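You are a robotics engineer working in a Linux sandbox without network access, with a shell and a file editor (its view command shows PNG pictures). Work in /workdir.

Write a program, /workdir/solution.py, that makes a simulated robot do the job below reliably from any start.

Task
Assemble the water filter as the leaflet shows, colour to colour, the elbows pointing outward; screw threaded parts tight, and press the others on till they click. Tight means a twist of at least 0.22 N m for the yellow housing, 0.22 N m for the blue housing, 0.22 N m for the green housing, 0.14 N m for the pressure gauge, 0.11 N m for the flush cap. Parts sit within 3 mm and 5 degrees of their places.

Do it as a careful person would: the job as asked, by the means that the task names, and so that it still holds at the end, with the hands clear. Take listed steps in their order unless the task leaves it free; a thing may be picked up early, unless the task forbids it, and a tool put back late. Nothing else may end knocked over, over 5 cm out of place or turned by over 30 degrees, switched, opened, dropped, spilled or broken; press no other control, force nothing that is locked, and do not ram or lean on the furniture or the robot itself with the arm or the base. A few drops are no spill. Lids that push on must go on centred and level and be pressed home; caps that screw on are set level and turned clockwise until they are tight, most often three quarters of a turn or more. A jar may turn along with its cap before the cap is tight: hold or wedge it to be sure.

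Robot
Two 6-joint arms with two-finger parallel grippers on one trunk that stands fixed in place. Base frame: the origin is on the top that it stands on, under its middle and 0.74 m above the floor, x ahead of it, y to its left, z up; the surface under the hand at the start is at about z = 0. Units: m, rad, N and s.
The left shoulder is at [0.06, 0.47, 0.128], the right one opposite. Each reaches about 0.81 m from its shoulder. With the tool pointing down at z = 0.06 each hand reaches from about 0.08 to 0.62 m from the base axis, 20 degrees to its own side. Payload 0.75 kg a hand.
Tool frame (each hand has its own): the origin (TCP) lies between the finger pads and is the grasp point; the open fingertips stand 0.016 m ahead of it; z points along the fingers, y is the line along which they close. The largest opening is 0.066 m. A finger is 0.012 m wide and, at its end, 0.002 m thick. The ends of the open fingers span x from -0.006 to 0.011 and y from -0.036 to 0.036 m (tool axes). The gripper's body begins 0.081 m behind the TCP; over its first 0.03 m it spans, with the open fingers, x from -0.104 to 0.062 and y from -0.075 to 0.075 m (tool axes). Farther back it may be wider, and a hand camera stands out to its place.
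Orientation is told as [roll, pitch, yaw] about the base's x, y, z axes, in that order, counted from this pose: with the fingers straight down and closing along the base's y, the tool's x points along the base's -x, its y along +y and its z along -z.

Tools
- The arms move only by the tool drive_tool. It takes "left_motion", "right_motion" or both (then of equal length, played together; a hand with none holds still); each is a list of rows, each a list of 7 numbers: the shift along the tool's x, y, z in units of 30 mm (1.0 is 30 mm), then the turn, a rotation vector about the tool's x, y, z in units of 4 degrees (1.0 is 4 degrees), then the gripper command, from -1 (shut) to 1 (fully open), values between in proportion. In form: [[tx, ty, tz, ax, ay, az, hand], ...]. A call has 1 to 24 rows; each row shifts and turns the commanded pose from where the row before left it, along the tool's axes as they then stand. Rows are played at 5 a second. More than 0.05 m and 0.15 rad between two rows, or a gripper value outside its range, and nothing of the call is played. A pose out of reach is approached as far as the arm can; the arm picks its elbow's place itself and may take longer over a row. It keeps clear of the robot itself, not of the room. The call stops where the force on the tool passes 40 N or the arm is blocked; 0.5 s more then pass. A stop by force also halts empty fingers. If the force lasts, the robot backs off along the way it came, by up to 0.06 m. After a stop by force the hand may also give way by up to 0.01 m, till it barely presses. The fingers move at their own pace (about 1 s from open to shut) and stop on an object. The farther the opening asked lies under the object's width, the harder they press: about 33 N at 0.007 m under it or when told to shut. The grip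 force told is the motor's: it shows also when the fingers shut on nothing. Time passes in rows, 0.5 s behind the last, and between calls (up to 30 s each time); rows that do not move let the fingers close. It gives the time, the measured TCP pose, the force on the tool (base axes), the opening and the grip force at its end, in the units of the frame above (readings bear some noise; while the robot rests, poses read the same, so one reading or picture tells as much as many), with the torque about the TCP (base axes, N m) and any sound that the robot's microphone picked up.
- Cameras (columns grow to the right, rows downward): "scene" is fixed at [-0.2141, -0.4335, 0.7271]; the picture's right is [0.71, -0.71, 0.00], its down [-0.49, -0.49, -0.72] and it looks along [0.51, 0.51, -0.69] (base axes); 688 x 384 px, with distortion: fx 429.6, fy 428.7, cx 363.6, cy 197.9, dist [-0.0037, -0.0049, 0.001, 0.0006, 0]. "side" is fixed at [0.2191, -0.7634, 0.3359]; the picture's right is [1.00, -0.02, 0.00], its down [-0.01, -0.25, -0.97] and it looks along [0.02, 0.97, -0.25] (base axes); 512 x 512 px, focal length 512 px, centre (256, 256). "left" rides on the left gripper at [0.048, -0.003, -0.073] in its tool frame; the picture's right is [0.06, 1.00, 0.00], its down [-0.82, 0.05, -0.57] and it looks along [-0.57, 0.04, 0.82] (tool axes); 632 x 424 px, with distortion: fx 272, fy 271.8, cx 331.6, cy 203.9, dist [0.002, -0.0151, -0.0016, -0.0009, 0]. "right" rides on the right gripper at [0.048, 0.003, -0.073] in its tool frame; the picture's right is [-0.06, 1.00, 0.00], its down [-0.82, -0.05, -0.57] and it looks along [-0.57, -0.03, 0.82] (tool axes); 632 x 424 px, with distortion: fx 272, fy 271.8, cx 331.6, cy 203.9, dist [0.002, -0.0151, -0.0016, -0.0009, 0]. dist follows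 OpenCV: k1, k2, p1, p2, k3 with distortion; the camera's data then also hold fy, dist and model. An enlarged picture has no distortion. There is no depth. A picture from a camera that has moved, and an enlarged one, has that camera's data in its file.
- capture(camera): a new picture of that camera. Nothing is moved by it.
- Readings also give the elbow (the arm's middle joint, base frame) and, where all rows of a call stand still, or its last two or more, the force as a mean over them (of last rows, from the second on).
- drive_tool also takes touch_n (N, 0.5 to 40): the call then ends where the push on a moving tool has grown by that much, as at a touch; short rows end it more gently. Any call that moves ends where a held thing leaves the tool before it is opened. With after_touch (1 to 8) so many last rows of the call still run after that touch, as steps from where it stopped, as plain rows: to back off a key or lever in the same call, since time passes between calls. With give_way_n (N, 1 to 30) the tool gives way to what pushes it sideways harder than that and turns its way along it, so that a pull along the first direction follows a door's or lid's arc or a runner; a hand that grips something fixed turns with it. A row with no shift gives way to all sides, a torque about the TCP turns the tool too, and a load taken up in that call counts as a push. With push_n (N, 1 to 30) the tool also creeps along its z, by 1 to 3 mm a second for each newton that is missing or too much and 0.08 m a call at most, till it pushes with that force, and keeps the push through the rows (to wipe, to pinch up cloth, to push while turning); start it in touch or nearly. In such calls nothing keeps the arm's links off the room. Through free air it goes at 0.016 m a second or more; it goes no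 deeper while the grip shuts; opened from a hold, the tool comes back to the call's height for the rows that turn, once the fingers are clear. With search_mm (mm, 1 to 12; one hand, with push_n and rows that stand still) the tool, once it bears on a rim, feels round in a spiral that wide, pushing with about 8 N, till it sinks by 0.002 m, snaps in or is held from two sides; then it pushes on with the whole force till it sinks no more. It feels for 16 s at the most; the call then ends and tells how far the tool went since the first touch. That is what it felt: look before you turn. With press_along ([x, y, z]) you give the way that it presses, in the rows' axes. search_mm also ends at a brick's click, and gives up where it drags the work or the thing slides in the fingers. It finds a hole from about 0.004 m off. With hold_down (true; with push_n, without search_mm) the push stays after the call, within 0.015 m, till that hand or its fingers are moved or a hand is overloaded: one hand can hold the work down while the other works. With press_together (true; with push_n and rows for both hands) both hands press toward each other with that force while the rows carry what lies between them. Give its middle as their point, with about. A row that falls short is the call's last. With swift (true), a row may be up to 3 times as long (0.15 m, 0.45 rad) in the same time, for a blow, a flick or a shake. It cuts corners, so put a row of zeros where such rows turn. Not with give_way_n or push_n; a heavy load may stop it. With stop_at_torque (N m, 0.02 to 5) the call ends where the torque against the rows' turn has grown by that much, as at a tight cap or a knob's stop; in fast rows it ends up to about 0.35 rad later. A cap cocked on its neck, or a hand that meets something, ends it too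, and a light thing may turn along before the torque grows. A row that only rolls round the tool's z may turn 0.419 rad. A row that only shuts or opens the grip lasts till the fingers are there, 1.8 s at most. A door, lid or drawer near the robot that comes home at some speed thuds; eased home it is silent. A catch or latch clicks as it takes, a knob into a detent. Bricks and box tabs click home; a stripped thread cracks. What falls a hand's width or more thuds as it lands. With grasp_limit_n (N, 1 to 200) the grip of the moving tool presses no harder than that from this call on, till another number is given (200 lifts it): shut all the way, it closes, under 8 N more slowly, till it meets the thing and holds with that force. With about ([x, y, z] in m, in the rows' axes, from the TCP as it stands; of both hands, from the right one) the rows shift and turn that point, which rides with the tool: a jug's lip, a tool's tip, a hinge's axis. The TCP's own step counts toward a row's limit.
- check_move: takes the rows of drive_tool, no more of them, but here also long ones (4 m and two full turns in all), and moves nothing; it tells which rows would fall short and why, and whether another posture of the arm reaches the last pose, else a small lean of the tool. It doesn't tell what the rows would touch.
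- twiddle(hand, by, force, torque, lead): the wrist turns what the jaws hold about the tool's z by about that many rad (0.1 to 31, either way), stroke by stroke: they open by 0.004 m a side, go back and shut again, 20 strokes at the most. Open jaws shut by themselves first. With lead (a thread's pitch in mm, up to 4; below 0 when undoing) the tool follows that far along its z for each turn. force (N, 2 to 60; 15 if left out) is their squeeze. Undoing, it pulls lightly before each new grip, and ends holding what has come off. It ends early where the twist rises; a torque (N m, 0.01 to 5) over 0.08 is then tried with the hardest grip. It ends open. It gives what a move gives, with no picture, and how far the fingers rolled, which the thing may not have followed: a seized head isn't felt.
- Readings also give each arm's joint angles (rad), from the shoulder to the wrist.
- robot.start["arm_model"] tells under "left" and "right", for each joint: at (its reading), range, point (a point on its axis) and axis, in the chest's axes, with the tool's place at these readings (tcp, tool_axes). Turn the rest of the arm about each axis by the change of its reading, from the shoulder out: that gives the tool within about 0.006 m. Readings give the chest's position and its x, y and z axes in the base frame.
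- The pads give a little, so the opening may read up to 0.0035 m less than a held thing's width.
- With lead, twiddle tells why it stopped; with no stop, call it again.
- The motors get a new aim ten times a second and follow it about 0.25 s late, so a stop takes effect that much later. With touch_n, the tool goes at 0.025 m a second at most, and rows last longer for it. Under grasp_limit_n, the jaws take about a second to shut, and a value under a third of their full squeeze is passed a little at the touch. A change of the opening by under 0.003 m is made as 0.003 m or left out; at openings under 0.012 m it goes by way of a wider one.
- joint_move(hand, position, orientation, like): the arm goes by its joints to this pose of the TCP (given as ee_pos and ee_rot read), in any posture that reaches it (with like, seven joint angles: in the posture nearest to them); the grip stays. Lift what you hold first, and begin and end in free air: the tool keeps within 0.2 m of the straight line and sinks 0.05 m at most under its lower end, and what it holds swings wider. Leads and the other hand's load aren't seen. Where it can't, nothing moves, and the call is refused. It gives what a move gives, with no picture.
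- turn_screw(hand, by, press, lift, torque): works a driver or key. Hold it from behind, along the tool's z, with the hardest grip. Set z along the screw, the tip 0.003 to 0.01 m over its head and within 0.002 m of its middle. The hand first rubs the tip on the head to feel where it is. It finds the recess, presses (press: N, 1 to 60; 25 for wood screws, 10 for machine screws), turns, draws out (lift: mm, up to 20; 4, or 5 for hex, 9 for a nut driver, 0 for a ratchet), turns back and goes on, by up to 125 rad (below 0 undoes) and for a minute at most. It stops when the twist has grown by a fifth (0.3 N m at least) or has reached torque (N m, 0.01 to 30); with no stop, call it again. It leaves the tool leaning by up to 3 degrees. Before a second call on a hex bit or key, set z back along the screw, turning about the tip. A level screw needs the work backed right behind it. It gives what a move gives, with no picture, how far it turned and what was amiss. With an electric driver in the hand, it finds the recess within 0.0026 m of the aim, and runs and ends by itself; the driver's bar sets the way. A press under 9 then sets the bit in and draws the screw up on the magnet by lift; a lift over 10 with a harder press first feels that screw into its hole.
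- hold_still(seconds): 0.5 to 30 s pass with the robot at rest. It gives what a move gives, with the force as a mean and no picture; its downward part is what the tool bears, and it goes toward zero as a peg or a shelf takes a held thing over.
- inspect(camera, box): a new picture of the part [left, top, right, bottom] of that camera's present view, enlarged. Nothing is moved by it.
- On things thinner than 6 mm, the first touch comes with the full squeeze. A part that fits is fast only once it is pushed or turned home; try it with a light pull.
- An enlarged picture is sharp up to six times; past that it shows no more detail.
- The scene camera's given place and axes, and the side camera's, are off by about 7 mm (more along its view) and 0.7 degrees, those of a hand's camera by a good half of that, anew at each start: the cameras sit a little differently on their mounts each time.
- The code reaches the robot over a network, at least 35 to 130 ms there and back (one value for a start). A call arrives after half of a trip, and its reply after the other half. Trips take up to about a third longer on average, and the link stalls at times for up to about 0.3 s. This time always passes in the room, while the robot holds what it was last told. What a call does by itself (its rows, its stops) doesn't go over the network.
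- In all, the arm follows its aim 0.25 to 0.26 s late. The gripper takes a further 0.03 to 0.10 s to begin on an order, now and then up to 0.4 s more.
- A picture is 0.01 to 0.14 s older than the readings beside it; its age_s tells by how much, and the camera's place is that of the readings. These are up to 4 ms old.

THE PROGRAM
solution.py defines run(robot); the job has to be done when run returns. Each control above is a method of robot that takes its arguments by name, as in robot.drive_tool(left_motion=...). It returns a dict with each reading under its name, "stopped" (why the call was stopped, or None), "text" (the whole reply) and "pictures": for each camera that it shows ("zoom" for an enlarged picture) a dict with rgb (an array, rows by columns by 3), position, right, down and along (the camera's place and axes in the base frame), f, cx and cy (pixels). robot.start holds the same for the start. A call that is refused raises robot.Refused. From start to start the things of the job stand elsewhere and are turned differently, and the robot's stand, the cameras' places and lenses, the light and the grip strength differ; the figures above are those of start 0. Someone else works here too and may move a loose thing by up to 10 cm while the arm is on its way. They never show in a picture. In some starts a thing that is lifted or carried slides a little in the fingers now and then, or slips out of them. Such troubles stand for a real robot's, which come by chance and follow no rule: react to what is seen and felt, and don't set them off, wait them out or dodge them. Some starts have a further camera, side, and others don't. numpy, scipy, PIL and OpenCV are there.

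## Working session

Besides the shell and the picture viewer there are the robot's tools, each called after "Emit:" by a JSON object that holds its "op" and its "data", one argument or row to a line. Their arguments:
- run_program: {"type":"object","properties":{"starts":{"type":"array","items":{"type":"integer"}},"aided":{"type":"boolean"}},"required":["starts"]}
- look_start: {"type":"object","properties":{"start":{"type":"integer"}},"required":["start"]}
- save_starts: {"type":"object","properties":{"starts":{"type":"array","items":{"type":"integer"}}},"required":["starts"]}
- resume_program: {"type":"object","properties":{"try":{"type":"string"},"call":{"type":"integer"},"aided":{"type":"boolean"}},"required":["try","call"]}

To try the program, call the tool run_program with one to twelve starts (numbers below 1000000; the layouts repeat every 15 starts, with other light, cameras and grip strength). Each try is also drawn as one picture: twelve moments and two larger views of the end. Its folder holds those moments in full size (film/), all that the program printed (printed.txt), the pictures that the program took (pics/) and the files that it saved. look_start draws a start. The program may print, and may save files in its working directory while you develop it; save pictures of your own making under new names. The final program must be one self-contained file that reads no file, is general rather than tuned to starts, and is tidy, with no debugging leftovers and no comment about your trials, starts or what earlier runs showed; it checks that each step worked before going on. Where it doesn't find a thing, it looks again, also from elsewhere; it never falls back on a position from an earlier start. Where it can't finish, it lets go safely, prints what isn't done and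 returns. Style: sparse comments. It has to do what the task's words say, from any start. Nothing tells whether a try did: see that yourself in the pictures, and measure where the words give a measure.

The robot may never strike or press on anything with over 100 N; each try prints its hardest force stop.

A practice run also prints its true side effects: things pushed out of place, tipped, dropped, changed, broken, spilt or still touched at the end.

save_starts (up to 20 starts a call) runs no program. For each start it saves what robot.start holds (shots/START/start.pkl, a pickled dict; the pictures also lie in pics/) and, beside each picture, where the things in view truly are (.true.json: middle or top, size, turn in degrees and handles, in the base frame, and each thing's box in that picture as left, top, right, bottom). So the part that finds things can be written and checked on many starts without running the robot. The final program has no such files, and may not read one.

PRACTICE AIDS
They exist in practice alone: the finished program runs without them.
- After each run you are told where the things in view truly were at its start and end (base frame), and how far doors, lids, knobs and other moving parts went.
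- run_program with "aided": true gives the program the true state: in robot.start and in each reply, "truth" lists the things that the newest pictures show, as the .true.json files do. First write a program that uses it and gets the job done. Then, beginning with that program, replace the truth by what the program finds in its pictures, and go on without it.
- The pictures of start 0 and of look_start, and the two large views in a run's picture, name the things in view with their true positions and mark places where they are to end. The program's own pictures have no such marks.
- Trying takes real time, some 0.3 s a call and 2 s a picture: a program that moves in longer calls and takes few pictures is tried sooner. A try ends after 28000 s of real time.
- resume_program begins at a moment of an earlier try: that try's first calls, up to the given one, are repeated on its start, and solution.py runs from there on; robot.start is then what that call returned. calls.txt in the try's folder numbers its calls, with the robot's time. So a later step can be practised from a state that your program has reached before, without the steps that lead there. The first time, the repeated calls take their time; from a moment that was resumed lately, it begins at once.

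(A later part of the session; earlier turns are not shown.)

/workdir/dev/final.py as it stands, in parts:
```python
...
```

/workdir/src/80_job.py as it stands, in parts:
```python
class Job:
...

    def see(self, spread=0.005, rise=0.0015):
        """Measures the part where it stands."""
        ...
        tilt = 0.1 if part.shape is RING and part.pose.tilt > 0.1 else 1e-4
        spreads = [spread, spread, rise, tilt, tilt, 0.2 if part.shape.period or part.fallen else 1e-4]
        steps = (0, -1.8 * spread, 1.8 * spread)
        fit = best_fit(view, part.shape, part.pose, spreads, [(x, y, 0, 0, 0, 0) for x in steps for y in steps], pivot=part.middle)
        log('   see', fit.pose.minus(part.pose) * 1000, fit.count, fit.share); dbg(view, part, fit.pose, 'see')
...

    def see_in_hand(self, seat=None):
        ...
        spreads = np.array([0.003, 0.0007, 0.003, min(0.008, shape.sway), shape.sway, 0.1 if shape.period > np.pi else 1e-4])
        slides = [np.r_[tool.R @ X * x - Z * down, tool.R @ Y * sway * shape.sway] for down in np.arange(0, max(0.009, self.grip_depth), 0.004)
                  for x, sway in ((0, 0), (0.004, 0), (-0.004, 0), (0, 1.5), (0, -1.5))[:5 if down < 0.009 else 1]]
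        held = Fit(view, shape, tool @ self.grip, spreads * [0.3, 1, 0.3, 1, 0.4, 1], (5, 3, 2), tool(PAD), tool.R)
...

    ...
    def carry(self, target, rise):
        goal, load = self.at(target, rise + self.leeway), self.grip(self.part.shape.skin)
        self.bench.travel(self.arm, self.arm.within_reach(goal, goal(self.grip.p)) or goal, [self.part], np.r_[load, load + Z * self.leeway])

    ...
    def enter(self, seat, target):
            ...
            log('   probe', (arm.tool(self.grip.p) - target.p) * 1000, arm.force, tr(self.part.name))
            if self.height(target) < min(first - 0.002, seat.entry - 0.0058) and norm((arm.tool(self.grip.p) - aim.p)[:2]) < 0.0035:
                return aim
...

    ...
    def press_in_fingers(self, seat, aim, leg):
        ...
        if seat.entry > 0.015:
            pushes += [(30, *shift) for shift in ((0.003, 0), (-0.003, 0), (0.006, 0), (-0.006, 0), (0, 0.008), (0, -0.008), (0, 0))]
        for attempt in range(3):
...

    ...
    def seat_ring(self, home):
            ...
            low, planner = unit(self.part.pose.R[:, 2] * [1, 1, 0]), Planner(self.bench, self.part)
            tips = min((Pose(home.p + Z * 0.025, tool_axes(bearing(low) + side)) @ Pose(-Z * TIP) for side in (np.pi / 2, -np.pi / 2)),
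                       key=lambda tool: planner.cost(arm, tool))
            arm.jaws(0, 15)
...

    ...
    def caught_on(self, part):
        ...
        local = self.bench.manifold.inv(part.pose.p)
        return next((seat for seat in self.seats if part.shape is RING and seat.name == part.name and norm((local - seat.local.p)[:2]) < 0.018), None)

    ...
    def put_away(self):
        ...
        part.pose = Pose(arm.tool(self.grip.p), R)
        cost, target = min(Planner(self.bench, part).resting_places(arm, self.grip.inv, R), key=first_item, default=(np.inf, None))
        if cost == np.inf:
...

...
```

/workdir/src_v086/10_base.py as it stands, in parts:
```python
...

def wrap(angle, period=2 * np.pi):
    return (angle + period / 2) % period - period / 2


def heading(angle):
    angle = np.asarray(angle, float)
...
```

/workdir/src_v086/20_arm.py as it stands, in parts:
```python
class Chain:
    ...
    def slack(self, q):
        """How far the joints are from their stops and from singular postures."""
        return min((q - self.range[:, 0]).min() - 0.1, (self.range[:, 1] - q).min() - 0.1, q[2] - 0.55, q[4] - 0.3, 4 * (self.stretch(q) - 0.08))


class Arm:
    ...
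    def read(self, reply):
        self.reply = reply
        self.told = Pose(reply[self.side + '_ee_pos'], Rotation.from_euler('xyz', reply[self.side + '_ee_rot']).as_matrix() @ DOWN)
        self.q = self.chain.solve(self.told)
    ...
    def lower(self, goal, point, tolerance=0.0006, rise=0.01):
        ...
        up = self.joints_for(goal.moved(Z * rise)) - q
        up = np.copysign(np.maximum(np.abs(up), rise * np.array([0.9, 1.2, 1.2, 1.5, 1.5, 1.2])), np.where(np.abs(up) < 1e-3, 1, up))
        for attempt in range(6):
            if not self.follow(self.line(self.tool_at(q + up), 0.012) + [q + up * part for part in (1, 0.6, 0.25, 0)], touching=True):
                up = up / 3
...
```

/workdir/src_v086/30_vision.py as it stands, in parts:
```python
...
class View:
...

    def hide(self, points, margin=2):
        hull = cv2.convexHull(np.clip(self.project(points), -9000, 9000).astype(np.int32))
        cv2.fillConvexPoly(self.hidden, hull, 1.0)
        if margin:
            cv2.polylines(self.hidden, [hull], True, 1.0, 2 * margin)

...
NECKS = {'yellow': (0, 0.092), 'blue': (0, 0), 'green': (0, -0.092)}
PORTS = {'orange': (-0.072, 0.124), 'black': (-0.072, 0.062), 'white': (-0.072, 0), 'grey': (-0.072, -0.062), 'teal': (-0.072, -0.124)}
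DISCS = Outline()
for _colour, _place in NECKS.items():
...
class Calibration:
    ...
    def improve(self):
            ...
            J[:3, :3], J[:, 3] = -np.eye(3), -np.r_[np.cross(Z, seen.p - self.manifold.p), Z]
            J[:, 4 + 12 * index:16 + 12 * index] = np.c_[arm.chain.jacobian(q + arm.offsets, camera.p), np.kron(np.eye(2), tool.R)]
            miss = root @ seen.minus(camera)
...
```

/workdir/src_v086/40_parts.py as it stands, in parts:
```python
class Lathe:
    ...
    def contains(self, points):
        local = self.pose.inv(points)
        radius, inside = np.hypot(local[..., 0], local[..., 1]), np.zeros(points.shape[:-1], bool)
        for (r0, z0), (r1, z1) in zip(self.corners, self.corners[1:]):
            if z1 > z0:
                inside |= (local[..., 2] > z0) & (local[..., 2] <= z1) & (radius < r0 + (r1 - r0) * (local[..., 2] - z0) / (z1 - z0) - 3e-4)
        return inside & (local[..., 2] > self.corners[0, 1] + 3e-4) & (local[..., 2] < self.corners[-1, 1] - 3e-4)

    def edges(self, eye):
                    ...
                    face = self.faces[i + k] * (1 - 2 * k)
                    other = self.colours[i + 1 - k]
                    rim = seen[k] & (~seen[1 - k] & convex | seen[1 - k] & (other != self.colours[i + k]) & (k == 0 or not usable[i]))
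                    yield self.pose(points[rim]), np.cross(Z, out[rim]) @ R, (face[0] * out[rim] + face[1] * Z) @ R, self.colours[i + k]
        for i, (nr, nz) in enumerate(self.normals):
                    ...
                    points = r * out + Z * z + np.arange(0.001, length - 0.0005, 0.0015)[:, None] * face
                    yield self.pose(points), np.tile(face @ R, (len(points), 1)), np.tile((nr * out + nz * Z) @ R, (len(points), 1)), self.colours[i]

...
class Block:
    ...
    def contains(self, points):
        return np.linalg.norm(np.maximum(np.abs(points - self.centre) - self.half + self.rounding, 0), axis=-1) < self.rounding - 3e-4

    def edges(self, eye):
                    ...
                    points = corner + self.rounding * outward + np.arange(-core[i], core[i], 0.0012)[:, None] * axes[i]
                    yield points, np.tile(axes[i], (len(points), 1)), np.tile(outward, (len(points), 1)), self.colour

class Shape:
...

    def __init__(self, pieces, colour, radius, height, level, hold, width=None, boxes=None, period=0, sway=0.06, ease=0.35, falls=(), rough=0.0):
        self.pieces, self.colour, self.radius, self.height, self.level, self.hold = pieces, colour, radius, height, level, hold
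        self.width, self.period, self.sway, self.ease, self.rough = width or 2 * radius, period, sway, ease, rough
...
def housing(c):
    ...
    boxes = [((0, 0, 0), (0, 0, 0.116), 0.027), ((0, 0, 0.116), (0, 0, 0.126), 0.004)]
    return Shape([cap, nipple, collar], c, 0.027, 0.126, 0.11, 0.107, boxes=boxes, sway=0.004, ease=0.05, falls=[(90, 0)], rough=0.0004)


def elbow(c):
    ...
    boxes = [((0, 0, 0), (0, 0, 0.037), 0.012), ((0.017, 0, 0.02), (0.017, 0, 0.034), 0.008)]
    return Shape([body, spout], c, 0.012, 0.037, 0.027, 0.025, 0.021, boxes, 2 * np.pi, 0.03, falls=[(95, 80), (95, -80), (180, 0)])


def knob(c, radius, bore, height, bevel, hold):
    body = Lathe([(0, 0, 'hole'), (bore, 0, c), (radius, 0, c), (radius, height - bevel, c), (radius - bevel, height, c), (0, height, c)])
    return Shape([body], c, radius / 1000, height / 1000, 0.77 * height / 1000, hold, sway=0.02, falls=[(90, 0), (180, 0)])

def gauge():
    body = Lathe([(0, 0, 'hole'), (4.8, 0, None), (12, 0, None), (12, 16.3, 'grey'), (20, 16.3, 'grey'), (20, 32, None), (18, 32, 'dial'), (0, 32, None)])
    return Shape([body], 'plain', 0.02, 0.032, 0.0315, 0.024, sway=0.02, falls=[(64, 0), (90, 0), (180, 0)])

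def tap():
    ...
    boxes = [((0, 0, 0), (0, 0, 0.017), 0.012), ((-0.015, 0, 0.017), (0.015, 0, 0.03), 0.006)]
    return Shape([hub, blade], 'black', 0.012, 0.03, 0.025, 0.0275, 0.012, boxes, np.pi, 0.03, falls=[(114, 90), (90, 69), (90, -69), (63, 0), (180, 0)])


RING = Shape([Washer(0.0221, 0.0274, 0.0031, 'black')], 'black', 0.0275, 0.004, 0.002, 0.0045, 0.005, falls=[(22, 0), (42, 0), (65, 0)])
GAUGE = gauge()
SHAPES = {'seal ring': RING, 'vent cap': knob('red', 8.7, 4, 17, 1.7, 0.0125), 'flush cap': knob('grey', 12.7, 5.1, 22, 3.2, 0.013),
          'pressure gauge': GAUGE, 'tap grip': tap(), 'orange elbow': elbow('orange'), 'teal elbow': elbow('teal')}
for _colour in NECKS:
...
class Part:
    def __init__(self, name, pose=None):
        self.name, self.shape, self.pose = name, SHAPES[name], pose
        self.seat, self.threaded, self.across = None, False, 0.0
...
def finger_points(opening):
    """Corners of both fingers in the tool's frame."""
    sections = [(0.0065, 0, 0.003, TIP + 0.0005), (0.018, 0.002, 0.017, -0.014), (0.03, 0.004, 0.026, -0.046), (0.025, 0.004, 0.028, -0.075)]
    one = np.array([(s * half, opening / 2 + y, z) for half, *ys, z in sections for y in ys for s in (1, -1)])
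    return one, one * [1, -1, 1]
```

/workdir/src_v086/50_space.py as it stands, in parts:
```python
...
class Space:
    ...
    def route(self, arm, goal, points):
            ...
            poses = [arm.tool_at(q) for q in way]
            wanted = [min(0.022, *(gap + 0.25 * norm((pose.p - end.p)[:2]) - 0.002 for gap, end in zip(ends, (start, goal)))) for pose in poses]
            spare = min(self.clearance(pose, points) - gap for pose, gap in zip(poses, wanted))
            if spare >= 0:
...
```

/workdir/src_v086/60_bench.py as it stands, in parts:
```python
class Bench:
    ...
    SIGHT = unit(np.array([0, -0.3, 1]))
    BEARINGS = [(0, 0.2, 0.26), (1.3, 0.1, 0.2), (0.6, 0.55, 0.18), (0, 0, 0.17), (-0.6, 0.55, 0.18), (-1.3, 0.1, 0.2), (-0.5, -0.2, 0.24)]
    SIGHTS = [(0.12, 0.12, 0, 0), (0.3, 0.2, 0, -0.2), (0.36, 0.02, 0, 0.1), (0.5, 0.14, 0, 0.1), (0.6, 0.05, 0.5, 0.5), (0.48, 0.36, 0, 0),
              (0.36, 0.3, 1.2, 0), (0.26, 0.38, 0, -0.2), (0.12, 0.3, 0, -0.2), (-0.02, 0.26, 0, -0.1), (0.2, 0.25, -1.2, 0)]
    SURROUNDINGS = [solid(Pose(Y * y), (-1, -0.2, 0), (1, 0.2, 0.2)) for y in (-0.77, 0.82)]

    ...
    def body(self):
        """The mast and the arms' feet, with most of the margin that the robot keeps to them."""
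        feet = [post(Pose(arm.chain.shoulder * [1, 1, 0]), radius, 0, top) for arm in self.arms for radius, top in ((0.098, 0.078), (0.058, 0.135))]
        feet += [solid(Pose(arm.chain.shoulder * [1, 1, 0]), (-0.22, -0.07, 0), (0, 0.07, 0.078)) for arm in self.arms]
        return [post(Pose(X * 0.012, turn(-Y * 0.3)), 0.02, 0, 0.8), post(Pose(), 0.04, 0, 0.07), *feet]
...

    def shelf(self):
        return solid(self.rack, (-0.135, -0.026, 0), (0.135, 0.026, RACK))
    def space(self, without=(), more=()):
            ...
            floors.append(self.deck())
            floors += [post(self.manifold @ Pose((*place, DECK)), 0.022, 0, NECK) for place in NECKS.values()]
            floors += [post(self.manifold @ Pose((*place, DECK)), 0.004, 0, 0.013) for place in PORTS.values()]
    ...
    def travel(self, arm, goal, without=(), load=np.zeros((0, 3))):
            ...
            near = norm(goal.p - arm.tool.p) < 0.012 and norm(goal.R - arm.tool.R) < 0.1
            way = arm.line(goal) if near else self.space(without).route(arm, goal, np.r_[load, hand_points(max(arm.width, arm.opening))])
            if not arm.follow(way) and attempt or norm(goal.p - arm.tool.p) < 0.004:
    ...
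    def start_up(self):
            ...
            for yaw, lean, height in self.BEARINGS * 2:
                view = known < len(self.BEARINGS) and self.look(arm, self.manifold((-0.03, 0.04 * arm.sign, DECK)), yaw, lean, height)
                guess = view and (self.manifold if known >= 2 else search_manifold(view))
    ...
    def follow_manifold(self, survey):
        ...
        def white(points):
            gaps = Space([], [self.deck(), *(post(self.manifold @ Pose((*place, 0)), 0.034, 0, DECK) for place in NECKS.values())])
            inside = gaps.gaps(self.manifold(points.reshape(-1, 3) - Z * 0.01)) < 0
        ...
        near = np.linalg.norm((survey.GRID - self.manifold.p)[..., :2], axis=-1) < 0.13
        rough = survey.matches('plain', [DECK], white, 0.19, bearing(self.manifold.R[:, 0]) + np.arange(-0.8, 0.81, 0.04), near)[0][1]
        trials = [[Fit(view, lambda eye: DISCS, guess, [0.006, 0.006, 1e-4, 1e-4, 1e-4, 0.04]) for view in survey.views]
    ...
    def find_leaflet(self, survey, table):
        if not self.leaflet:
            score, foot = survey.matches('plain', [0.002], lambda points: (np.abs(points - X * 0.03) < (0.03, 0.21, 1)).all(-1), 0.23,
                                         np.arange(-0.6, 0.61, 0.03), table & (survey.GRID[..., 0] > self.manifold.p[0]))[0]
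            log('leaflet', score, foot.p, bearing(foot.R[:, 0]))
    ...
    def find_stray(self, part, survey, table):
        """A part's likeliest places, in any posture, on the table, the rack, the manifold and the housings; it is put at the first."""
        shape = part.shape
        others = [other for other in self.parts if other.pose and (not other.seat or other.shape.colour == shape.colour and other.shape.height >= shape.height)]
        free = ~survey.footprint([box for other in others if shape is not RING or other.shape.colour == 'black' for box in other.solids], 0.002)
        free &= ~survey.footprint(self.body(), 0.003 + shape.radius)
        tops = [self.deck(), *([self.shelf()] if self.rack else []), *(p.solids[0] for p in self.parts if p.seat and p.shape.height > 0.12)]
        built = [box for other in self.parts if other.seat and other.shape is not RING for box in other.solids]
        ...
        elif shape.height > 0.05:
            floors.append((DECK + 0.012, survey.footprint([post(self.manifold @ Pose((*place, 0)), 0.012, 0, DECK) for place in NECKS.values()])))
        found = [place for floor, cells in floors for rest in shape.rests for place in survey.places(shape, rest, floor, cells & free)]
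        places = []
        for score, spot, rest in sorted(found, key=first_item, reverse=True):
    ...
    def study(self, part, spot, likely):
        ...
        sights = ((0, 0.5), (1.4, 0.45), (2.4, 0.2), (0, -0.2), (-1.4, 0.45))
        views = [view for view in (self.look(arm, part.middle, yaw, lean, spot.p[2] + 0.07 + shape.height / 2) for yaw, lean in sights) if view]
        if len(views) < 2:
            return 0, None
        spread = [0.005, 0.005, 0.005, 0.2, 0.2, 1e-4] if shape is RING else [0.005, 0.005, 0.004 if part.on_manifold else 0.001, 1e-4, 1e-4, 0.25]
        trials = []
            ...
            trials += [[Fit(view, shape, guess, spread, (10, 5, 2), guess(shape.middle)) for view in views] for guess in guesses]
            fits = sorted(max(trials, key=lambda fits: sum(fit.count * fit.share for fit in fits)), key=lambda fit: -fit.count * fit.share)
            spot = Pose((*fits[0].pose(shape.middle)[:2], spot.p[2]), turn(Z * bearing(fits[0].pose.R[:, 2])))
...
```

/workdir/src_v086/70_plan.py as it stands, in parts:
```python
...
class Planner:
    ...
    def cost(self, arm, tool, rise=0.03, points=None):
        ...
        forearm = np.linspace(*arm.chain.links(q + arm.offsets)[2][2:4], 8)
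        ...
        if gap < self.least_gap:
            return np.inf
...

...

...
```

```bash
cd /workdir; cp -r src src_v088; cd dev; cat sub.py; python3 - <<'E'
from sub import sub
sub('10', '''def wrap(angle, period=2 * np.pi):
    return (angle + period / 2) % period - period / 2


''', '')
sub('30', '''    def hide(self, points, margin=2):''', '''    def hide(self, points):''')
sub('30', '''        if margin:
            cv2.polylines(self.hidden, [hull], True, 1.0, 2 * margin)''', '''        cv2.polylines(self.hidden, [hull], True, 1.0, 4)''')
sub('40', '''    def __init__(self, name, pose=None):
        self.name, self.shape, self.pose = name, SHAPES[name], pose''', '''    """One thing of the kit. across: its width between the fingers, if not the usual."""

    def __init__(self, name):
        self.name, self.shape, self.pose = name, SHAPES[name], None''')
sub('80', "def see(self, spread=0.005, rise=0.0015):", "def see(self, spread=0.005):")
sub('80', "spreads = [spread, spread, rise, tilt, tilt,", "spreads = [spread, spread, 0.0015, tilt, tilt,")
sub('20', '''        return min((q - self.range[:, 0]).min() - 0.1, (self.range[:, 1] - q).min() - 0.1, q[2] - 0.55, q[4] - 0.3, 4 * (self.stretch(q) - 0.08))''',
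 '''        to_stop = min((q - self.range[:, 0]).min(), (self.range[:, 1] - q).min())
        return min(to_stop - 0.1, q[2] - 0.55, q[4] - 0.3, 4 * (self.stretch(q) - 0.08))''')
sub('20', '''        self.told = Pose(reply[self.side + '_ee_pos'], Rotation.from_euler('xyz', reply[self.side + '_ee_rot']).as_matrix() @ DOWN)''',
 '''        axes = Rotation.from_euler('xyz', reply[self.side + '_ee_rot']).as_matrix() @ DOWN
        self.told = Pose(reply[self.side + '_ee_pos'], axes)''')
sub('20', '''        up = np.copysign(np.maximum(np.abs(up), rise * np.array([0.9, 1.2, 1.2, 1.5, 1.5, 1.2])), np.where(np.abs(up) < 1e-3, 1, up))''',
 '''        least = rise * np.array([0.9, 1.2, 1.2, 1.5, 1.5, 1.2])
        up = np.copysign(np.maximum(np.abs(up), least), np.where(np.abs(up) < 1e-3, 1, up))''')
sub('20', '''            if not self.follow(self.line(self.tool_at(q + up), 0.012) + [q + up * part for part in (1, 0.6, 0.25, 0)], touching=True):''',
 '''            way = self.line(self.tool_at(q + up), 0.012) + [q + up * part for part in (1, 0.6, 0.25, 0)]
            if not self.follow(way, touching=True):''')
sub('30', '''PORTS = {'orange': (-0.072, 0.124), 'black': (-0.072, 0.062), 'white': (-0.072, 0), 'grey': (-0.072, -0.062), 'teal': (-0.072, -0.124)}''',
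 '''PORTS = {'orange': (-0.072, 0.124), 'black': (-0.072, 0.062), 'white': (-0.072, 0),
         'grey': (-0.072, -0.062), 'teal': (-0.072, -0.124)}''')
sub('30', '''            J[:, 4 + 12 * index:16 + 12 * index] = np.c_[arm.chain.jacobian(q + arm.offsets, camera.p), np.kron(np.eye(2), tool.R)]''',
 '''            joints = arm.chain.jacobian(q + arm.offsets, camera.p)
            J[:, 4 + 12 * index:16 + 12 * index] = np.c_[joints, np.kron(np.eye(2), tool.R)]''')
sub('40', '''                inside |= (local[..., 2] > z0) & (local[..., 2] <= z1) & (radius < r0 + (r1 - r0) * (local[..., 2] - z0) / (z1 - z0) - 3e-4)
        return inside & (local[..., 2] > self.corners[0, 1] + 3e-4) & (local[..., 2] < self.corners[-1, 1] - 3e-4)''',
 '''                inside |= (z > z0) & (z <= z1) & (radius < r0 + (r1 - r0) * (z - z0) / (z1 - z0) - 3e-4)
        return inside & (z > self.corners[0, 1] + 3e-4) & (z < self.corners[-1, 1] - 3e-4)''')
sub('40', '''        radius, inside = np.hypot(local[..., 0], local[..., 1]), np.zeros(points.shape[:-1], bool)''',
 '''        radius, z, inside = np.hypot(local[..., 0], local[..., 1]), local[..., 2], np.zeros(points.shape[:-1], bool)''')
sub('40', '''                    other = self.colours[i + 1 - k]
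                    rim = seen[k] & (~seen[1 - k] & convex | seen[1 - k] & (other != self.colours[i + k]) & (k == 0 or not usable[i]))
                    yield self.pose(points[rim]), np.cross(Z, out[rim]) @ R, (face[0] * out[rim] + face[1] * Z) @ R, self.colours[i + k]''',
 '''                    colour, other = self.colours[i + k], self.colours[i + 1 - k]
                    rim = seen[k] & (~seen[1 - k] & convex | seen[1 - k] & (other != colour) & (k == 0 or not usable[i]))
                    yield self.pose(points[rim]), np.cross(Z, out[rim]) @ R, (face[0] * out[rim] + face[1] * Z) @ R, colour''')
sub('40', '''                    yield self.pose(points), np.tile(face @ R, (len(points), 1)), np.tile((nr * out + nz * Z) @ R, (len(points), 1)), self.colours[i]''',
 '''                    yield self.pose(points), face @ R, (nr * out + nz * Z) @ R, self.colours[i]''')
sub('40', '''yield points, np.tile(axes[i], (len(points), 1)), np.tile(outward, (len(points), 1)), self.colour''', '''yield points, axes[i], outward, self.colour''')
sub('40', '''        return np.linalg.norm(np.maximum(np.abs(points - self.centre) - self.half + self.rounding, 0), axis=-1) < self.rounding - 3e-4''',
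 '''        beyond = np.maximum(np.abs(points - self.centre) - self.half + self.rounding, 0)
        return np.linalg.norm(beyond, axis=-1) < self.rounding - 3e-4''')
sub('40', '''level, hold, width=None, boxes=None, period=0, sway=0.06,''', '''level, hold,
                 width=None, boxes=None, period=0, sway=0.06,''')
sub('40', '''0.11, 0.107, boxes=boxes, sway=0.004''', '''0.11, 0.107,
                 boxes=boxes, sway=0.004''')
sub('40', '''0.027, 0.025, 0.021, boxes, 2 * np.pi, 0.03, falls=''', '''0.027, 0.025,
                 width=0.021, boxes=boxes, period=2 * np.pi, sway=0.03, falls=''')
sub('40', '''(radius, height - bevel, c), (radius - bevel''', '''(radius, height - bevel, c),
                  (radius - bevel''')
sub('40', '''(20, 16.3, 'grey'), (20, 32, None)''', '''(20, 16.3, 'grey'),
                  (20, 32, None)''')
sub('40', '''0.025, 0.0275, 0.012, boxes, np.pi, 0.03, falls=''', '''0.025, 0.0275,
                 width=0.012, boxes=boxes, period=np.pi, sway=0.03, falls=''')
sub('40', '''0.002, 0.0045, 0.005, falls=''', '''0.002, 0.0045,
             width=0.005, falls=''')
sub('40', '''SHAPES = {'seal ring': RING, 'vent cap': knob('red', 8.7, 4, 17, 1.7, 0.0125), 'flush cap': knob('grey', 12.7, 5.1, 22, 3.2, 0.013),
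          'pressure gauge': GAUGE, 'tap grip': tap(), 'orange elbow': elbow('orange'), 'teal elbow': elbow('teal')}''',
 '''SHAPES = {'seal ring': RING, 'pressure gauge': GAUGE, 'tap grip': tap(),
          'vent cap': knob('red', 8.7, 4, 17, 1.7, 0.0125), 'flush cap': knob('grey', 12.7, 5.1, 22, 3.2, 0.013),
          'orange elbow': elbow('orange'), 'teal elbow': elbow('teal')}''')
sub('40', '''(0.018, 0.002, 0.017, -0.014), (0.03,''', '''(0.018, 0.002, 0.017, -0.014),
                (0.03,''')
sub('50', '''zip(ends, (start, goal)))) for pose in poses]''', '''zip(ends, (start, goal))))
                      for pose in poses]''')
sub('60', '''(0, 0, 0.17), (-0.6, 0.55''', '''(0, 0, 0.17),
                (-0.6, 0.55''')
sub('60', '''(0.5, 0.14, 0, 0.1), (0.6, 0.05, 0.5, 0.5), (0.48, 0.36, 0, 0),
              (0.36, 0.3, 1.2, 0), (0.26, 0.38, 0, -0.2), (0.12''', '''(0.5, 0.14, 0, 0.1),
              (0.6, 0.05, 0.5, 0.5), (0.48, 0.36, 0, 0), (0.36, 0.3, 1.2, 0), (0.26, 0.38, 0, -0.2),
              (0.12''')
sub('60', '''        feet = [post(Pose(arm.chain.shoulder * [1, 1, 0]), radius, 0, top) for arm in self.arms for radius, top in ((0.098, 0.078), (0.058, 0.135))]
        feet += [solid(Pose(arm.chain.shoulder * [1, 1, 0]), (-0.22, -0.07, 0), (0, 0.07, 0.078)) for arm in self.arms]''',
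 '''        bases = [Pose(arm.chain.shoulder * [1, 1, 0]) for arm in self.arms]
        feet = [post(base, radius, 0, top) for base in bases for radius, top in ((0.098, 0.078), (0.058, 0.135))]
        feet += [solid(base, (-0.22, -0.07, 0), (0, 0.07, 0.078)) for base in bases]''')
sub('60', '''            way = arm.line(goal) if near else self.space(without).route(arm, goal, np.r_[load, hand_points(max(arm.width, arm.opening))])''',
 '''            points = np.r_[load, hand_points(max(arm.width, arm.opening))]
            way = arm.line(goal) if near else self.space(without).route(arm, goal, points)''')
sub('60', '''                view = known < len(self.BEARINGS) and self.look(arm, self.manifold((-0.03, 0.04 * arm.sign, DECK)), yaw, lean, height)''',
 '''                target = self.manifold((-0.03, 0.04 * arm.sign, DECK))
                view = known < len(self.BEARINGS) and self.look(arm, target, yaw, lean, height)''')
sub('60', '''    def shelf(self):''', '''    def necks(self, radius, low, high):
        return [post(self.manifold @ Pose((*place, 0)), radius, low, high) for place in NECKS.values()]

    def shelf(self):''')
sub('60', '''floors += [post(self.manifold @ Pose((*place, DECK)), 0.022, 0, NECK) for place in NECKS.values()]''', '''floors += self.necks(0.022, DECK, DECK + NECK)''')
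sub('60', '''[self.deck(), *(post(self.manifold @ Pose((*place, 0)), 0.034, 0, DECK) for place in NECKS.values())])''', '''[self.deck(), *self.necks(0.034, 0, DECK)])''')
sub('60', '''survey.footprint([post(self.manifold @ Pose((*place, 0)), 0.012, 0, DECK) for place in NECKS.values()])''', '''survey.footprint(self.necks(0.012, 0, DECK))''')
sub('60', '''        rough = survey.matches('plain', [DECK], white, 0.19, bearing(self.manifold.R[:, 0]) + np.arange(-0.8, 0.81, 0.04), near)[0][1]''',
 '''        yaws = bearing(self.manifold.R[:, 0]) + np.arange(-0.8, 0.81, 0.04)
        rough = survey.matches('plain', [DECK], white, 0.19, yaws, near)[0][1]''')
sub('60', '''        if not self.leaflet:
            score, foot = survey.matches('plain', [0.002], lambda points: (np.abs(points - X * 0.03) < (0.03, 0.21, 1)).all(-1), 0.23,
                                         np.arange(-0.6, 0.61, 0.03), table & (survey.GRID[..., 0] > self.manifold.p[0]))[0]''',
 '''        def strip(points):
            return (np.abs(points - X * 0.03) < (0.03, 0.21, 1)).all(-1)

        if not self.leaflet:
            behind = table & (survey.GRID[..., 0] > self.manifold.p[0])
            score, foot = survey.matches('plain', [0.002], strip, 0.23, np.arange(-0.6, 0.61, 0.03), behind)[0]''')
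sub('60', '''"""A part's likeliest places, in any posture, on the table, the rack, the manifold and the housings; it is put at the first."""''',
 '''"""A part's likeliest places, in any posture, on table, rack, manifold and housings; it is put at the first."""''')
sub('60', '''        others = [other for other in self.parts if other.pose and (not other.seat or other.shape.colour == shape.colour and other.shape.height >= shape.height)]
        free = ~survey.footprint([box for other in others if shape is not RING or other.shape.colour == 'black' for box in other.solids], 0.002)''',
 '''        others = [p for p in self.parts if p.pose and (shape is not RING or p.shape.colour == 'black')]
        others = [p for p in others if not p.seat or p.shape.colour == shape.colour and p.shape.height >= shape.height]
        free = ~survey.footprint([box for other in others for box in other.solids], 0.002)''')
sub('60', '''        tops = [self.deck(), *([self.shelf()] if self.rack else []), *(p.solids[0] for p in self.parts if p.seat and p.shape.height > 0.12)]''',
 '''        tops = [self.deck(), *([self.shelf()] if self.rack else [])]
        tops += [p.solids[0] for p in self.parts if p.seat and p.shape.height > 0.12]''')
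sub('60', '''for rest in shape.rests for place in survey.places(shape, rest, floor''', '''for rest in shape.rests
                 for place in survey.places(shape, rest, floor''')
sub('60', '''        views = [view for view in (self.look(arm, part.middle, yaw, lean, spot.p[2] + 0.07 + shape.height / 2) for yaw, lean in sights) if view]''',
 '''        height = spot.p[2] + 0.07 + shape.height / 2
        views = [view for view in (self.look(arm, part.middle, yaw, lean, height) for yaw, lean in sights) if view]''')
sub('60', '''        spread = [0.005, 0.005, 0.005, 0.2, 0.2, 1e-4] if shape is RING else [0.005, 0.005, 0.004 if part.on_manifold else 0.001, 1e-4, 1e-4, 0.25]''',
 '''        rise = 0.004 if part.on_manifold else 0.001
        spread = [0.005, 0.005, 0.005, 0.2, 0.2, 1e-4] if shape is RING else [0.005, 0.005, rise, 1e-4, 1e-4, 0.25]''')
sub('60', '''            fits = sorted(max(trials, key=lambda fits: sum(fit.count * fit.share for fit in fits)), key=lambda fit: -fit.count * fit.share)''',
 '''            best = max(trials, key=lambda fits: sum(fit.count * fit.share for fit in fits))
            fits = sorted(best, key=lambda fit: -fit.count * fit.share)''')
sub('70', '''        gap = min(self.space.gaps(forearm).min() - 0.035, *(self.space''', '''        gap = min(self.space.gaps(forearm).min() - 0.035,
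                  *(self.space''')
sub('70', '''norm(pose.R - tool.R) < 0.4 for other, pose in self.bench.mishaps)
        return 3 * mishaps + (max(0, 0.018 - gap) / 0.008) ** 2 + (max(0, 0.028 - margin) / 0.005) ** 2 + 0.1 * q[5] ** 2 + 0.6 * q[3] ** 2''',
 '''norm(pose.R - tool.R) < 0.4
                      for other, pose in self.bench.mishaps)
        crowding = (max(0, 0.018 - gap) / 0.008) ** 2 + (max(0, 0.028 - margin) / 0.005) ** 2
        return 3 * mishaps + crowding + 0.1 * q[5] ** 2 + 0.6 * q[3] ** 2''')
sub('70', '''as (cost, leg, the axis to tip it about); every: also those that can't tip it."""''', '''as (cost, leg, axis to tip it about); every: also those that can't tip it."""''')
sub('70', '''    def righting(self):''', '''    def resting_place(self, arm, hand, R):
        return min(self.resting_places(arm, hand, R), key=first_item, default=(np.inf, None))

    def righting(self):''')
sub('70', '''min(self.resting_places(leg.arm, leg.hand, turn(hinge * angle) @ pose.R), key=first_item, default=(np.inf, None))''', '''self.resting_place(leg.arm, leg.hand, turn(hinge * angle) @ pose.R)''')
sub('70', '''min(self.resting_places(leg.arm, leg.hand, self.part.pose.R), key=first_item, default=(np.inf, None))''', '''self.resting_place(leg.arm, leg.hand, self.part.pose.R)''')
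sub('80', '''min(Planner(self.bench, part).resting_places(arm, self.grip.inv, R), key=first_item, default=(np.inf, None))''', '''Planner(self.bench, part).resting_place(arm, self.grip.inv, R)''')
sub('70', '''                        best = min(best, (4 + cost + more + after, Leg(leg.arm, leg.hand, target, width=leg.width)), key=first_item)''',
 '''                        shift = Leg(leg.arm, leg.hand, target, width=leg.width)
                        best = min(best, (4 + cost + more + after, shift), key=first_item)''')
sub('70', '''            starts = sorted(((cost + 4 * lean ** 2, yaw, arm, lean, *rest) for (cost, yaw), arm, lean, *rest in starts), key=first_item)''',
 '''            starts = [(cost + 4 * lean ** 2, yaw, arm, lean, *rest) for (cost, yaw), arm, lean, *rest in starts]
            starts.sort(key=first_item)''')
sub('80', '''        fit = best_fit(view, part.shape, part.pose, spreads, [(x, y, 0, 0, 0, 0) for x in steps for y in steps], pivot=part.middle)''',
 '''        starts = [(x, y, 0, 0, 0, 0) for x in steps for y in steps]
        fit = best_fit(view, part.shape, part.pose, spreads, starts, pivot=part.middle)''')
sub('80', '''sway * shape.sway] for down in np.arange''', '''sway * shape.sway]
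                  for down in np.arange''')
sub('80', '''        self.bench.travel(self.arm, self.arm.within_reach(goal, goal(self.grip.p)) or goal, [self.part], np.r_[load, load + Z * self.leeway])''',
 '''        goal = self.arm.within_reach(goal, goal(self.grip.p)) or goal
        self.bench.travel(self.arm, goal, [self.part], np.r_[load, load + Z * self.leeway])''')
sub('80', '''            if self.height(target) < min(first - 0.002, seat.entry - 0.0058) and norm((arm.tool(self.grip.p) - aim.p)[:2]) < 0.0035:''',
 '''            sunk = self.height(target) < min(first - 0.002, seat.entry - 0.0058)
            if sunk and norm((arm.tool(self.grip.p) - aim.p)[:2]) < 0.0035:''')
sub('80', '''            pushes += [(30, *shift) for shift in ((0.003, 0), (-0.003, 0), (0.006, 0), (-0.006, 0), (0, 0.008), (0, -0.008), (0, 0))]''',
 '''            rocking = (0.003, 0), (-0.003, 0), (0.006, 0), (-0.006, 0), (0, 0.008), (0, -0.008), (0, 0)
            pushes += [(30, *shift) for shift in rocking]''')
sub('80', '''            tips = min((Pose(home.p + Z * 0.025, tool_axes(bearing(low) + side)) @ Pose(-Z * TIP) for side in (np.pi / 2, -np.pi / 2)),
                       key=lambda tool: planner.cost(arm, tool))''',
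 '''            tips = min((Pose(home.p + Z * 0.025, tool_axes(bearing(low) + side)) @ Pose(-Z * TIP)
                        for side in (np.pi / 2, -np.pi / 2)), key=lambda tool: planner.cost(arm, tool))''')
sub('80', '''        return next((seat for seat in self.seats if part.shape is RING and seat.name == part.name and norm((local - seat.local.p)[:2]) < 0.018), None)''',
 '''        necks = [seat for seat in self.seats if part.shape is RING and seat.name == part.name]
        return next((seat for seat in necks if norm((local - seat.local.p)[:2]) < 0.018), None)''')
E
cd ..; python3 dev/final.py; python3 dev/dead.py
```

```text
def sub(f,a,b,n=1):
    f=f if '/' in f else __import__('glob').glob('/workdir/src/%s*.py'%f)[0]
    s=open(f).read(); assert s.count(a)>=1,(f,a); s=s.replace(a,b) if n==0 else s.replace(a,b,n); open(f,'w').write(s)
final 1935 lines; longest 130
[(218, '# Such a stop also resets the commanded pose of the other arm.'), (237, '# With the wrist at its stop, an all but straight elbow can only fold the right way.'), (345, "# Colours relative to the manifold's white."), (350, '# What gloss or shade may make of a colour.'), (513, '# Blur and glare shift all edges outward or inward alike, which says nothing of the distance.')]
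over 140: 0 over 120: 48
```

```bash
cd /workdir; cat > dev/same.py <<'E'
import glob,re,sys,types,pickle,numpy as np
def build(d):
    text=''.join(open(f).read() for f in sorted(glob.glob(d+'/*.py')))
    text=''.join(l for l in text.splitlines(True) if not re.match(r'^\s*(if (fit|base): )?(log|dbg|dump|save)\(',l))
    m=types.ModuleType('m'); exec(text,m.__dict__); return m
A,B=build(sys.argv[1]),build('src')
rng=np.random.default_rng(0)
for k in A.SHAPES:
    for eye in rng.normal(size=(5,3))*.1:
        a,b=A.SHAPES[k](eye),B.SHAPES[k](eye)
        assert all(np.allclose(getattr(a,n),getattr(b,n)) for n in('points','along','outward')) and a.inner==b.inner
    for n,v in A.SHAPES[k].__dict__.items():
        if isinstance(v,(int,float,np.ndarray)): assert np.allclose(v,getattr(B.SHAPES[k],n)),(k,n)
class Rob:
    def check_move(s,**k): return {'text':''}
def state(lib,p):
    class U(pickle.Unpickler):
        def persistent_load(s,p): return Rob() if p[0]=='spy' else getattr(lib,p[1]) if p[0]=='cls' else lib.SHAPES[p[1]]
    return U(open(p,'rb')).load()[1][0]
P=rng.uniform([0,-.4,0],[.6,.4,.2],(3000,3)); n=0
for f in sorted(glob.glob('runs/087_start80/state_*.pkl')+glob.glob('runs/087_start49/state_1*.pkl')):
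    out=[]
    for lib in (A,B):
        j=state(lib,f); seat=next(s for s in j.seats if not s.part); part=next(p for p in j.bench.parts if p.name==seat.name and p.pose and not p.seat)
        leg=lib.Planner(j.bench,part).plan(seat); c=j.caught_on(part)
        out.append(np.r_[j.bench.space().gaps(P).ravel(),leg.hand.p,leg.hand.R.ravel(),leg.target.p,leg.target.R.ravel(),c is None])
    assert np.allclose(*out),f; n+=1
print('same',n)
E
time python3 dev/same.py src_v088; rm -rf src_v089; cp -r src src_v089; python3 dev/final.py; md5sum solution.py
```

```text
same 28
final 1935 lines; longest 130
0415f2c453ce6536735f09cdfb7a7f1b  solution.py
real	0m19.088s
user	0m24.766s
sys	0m0.092s
```

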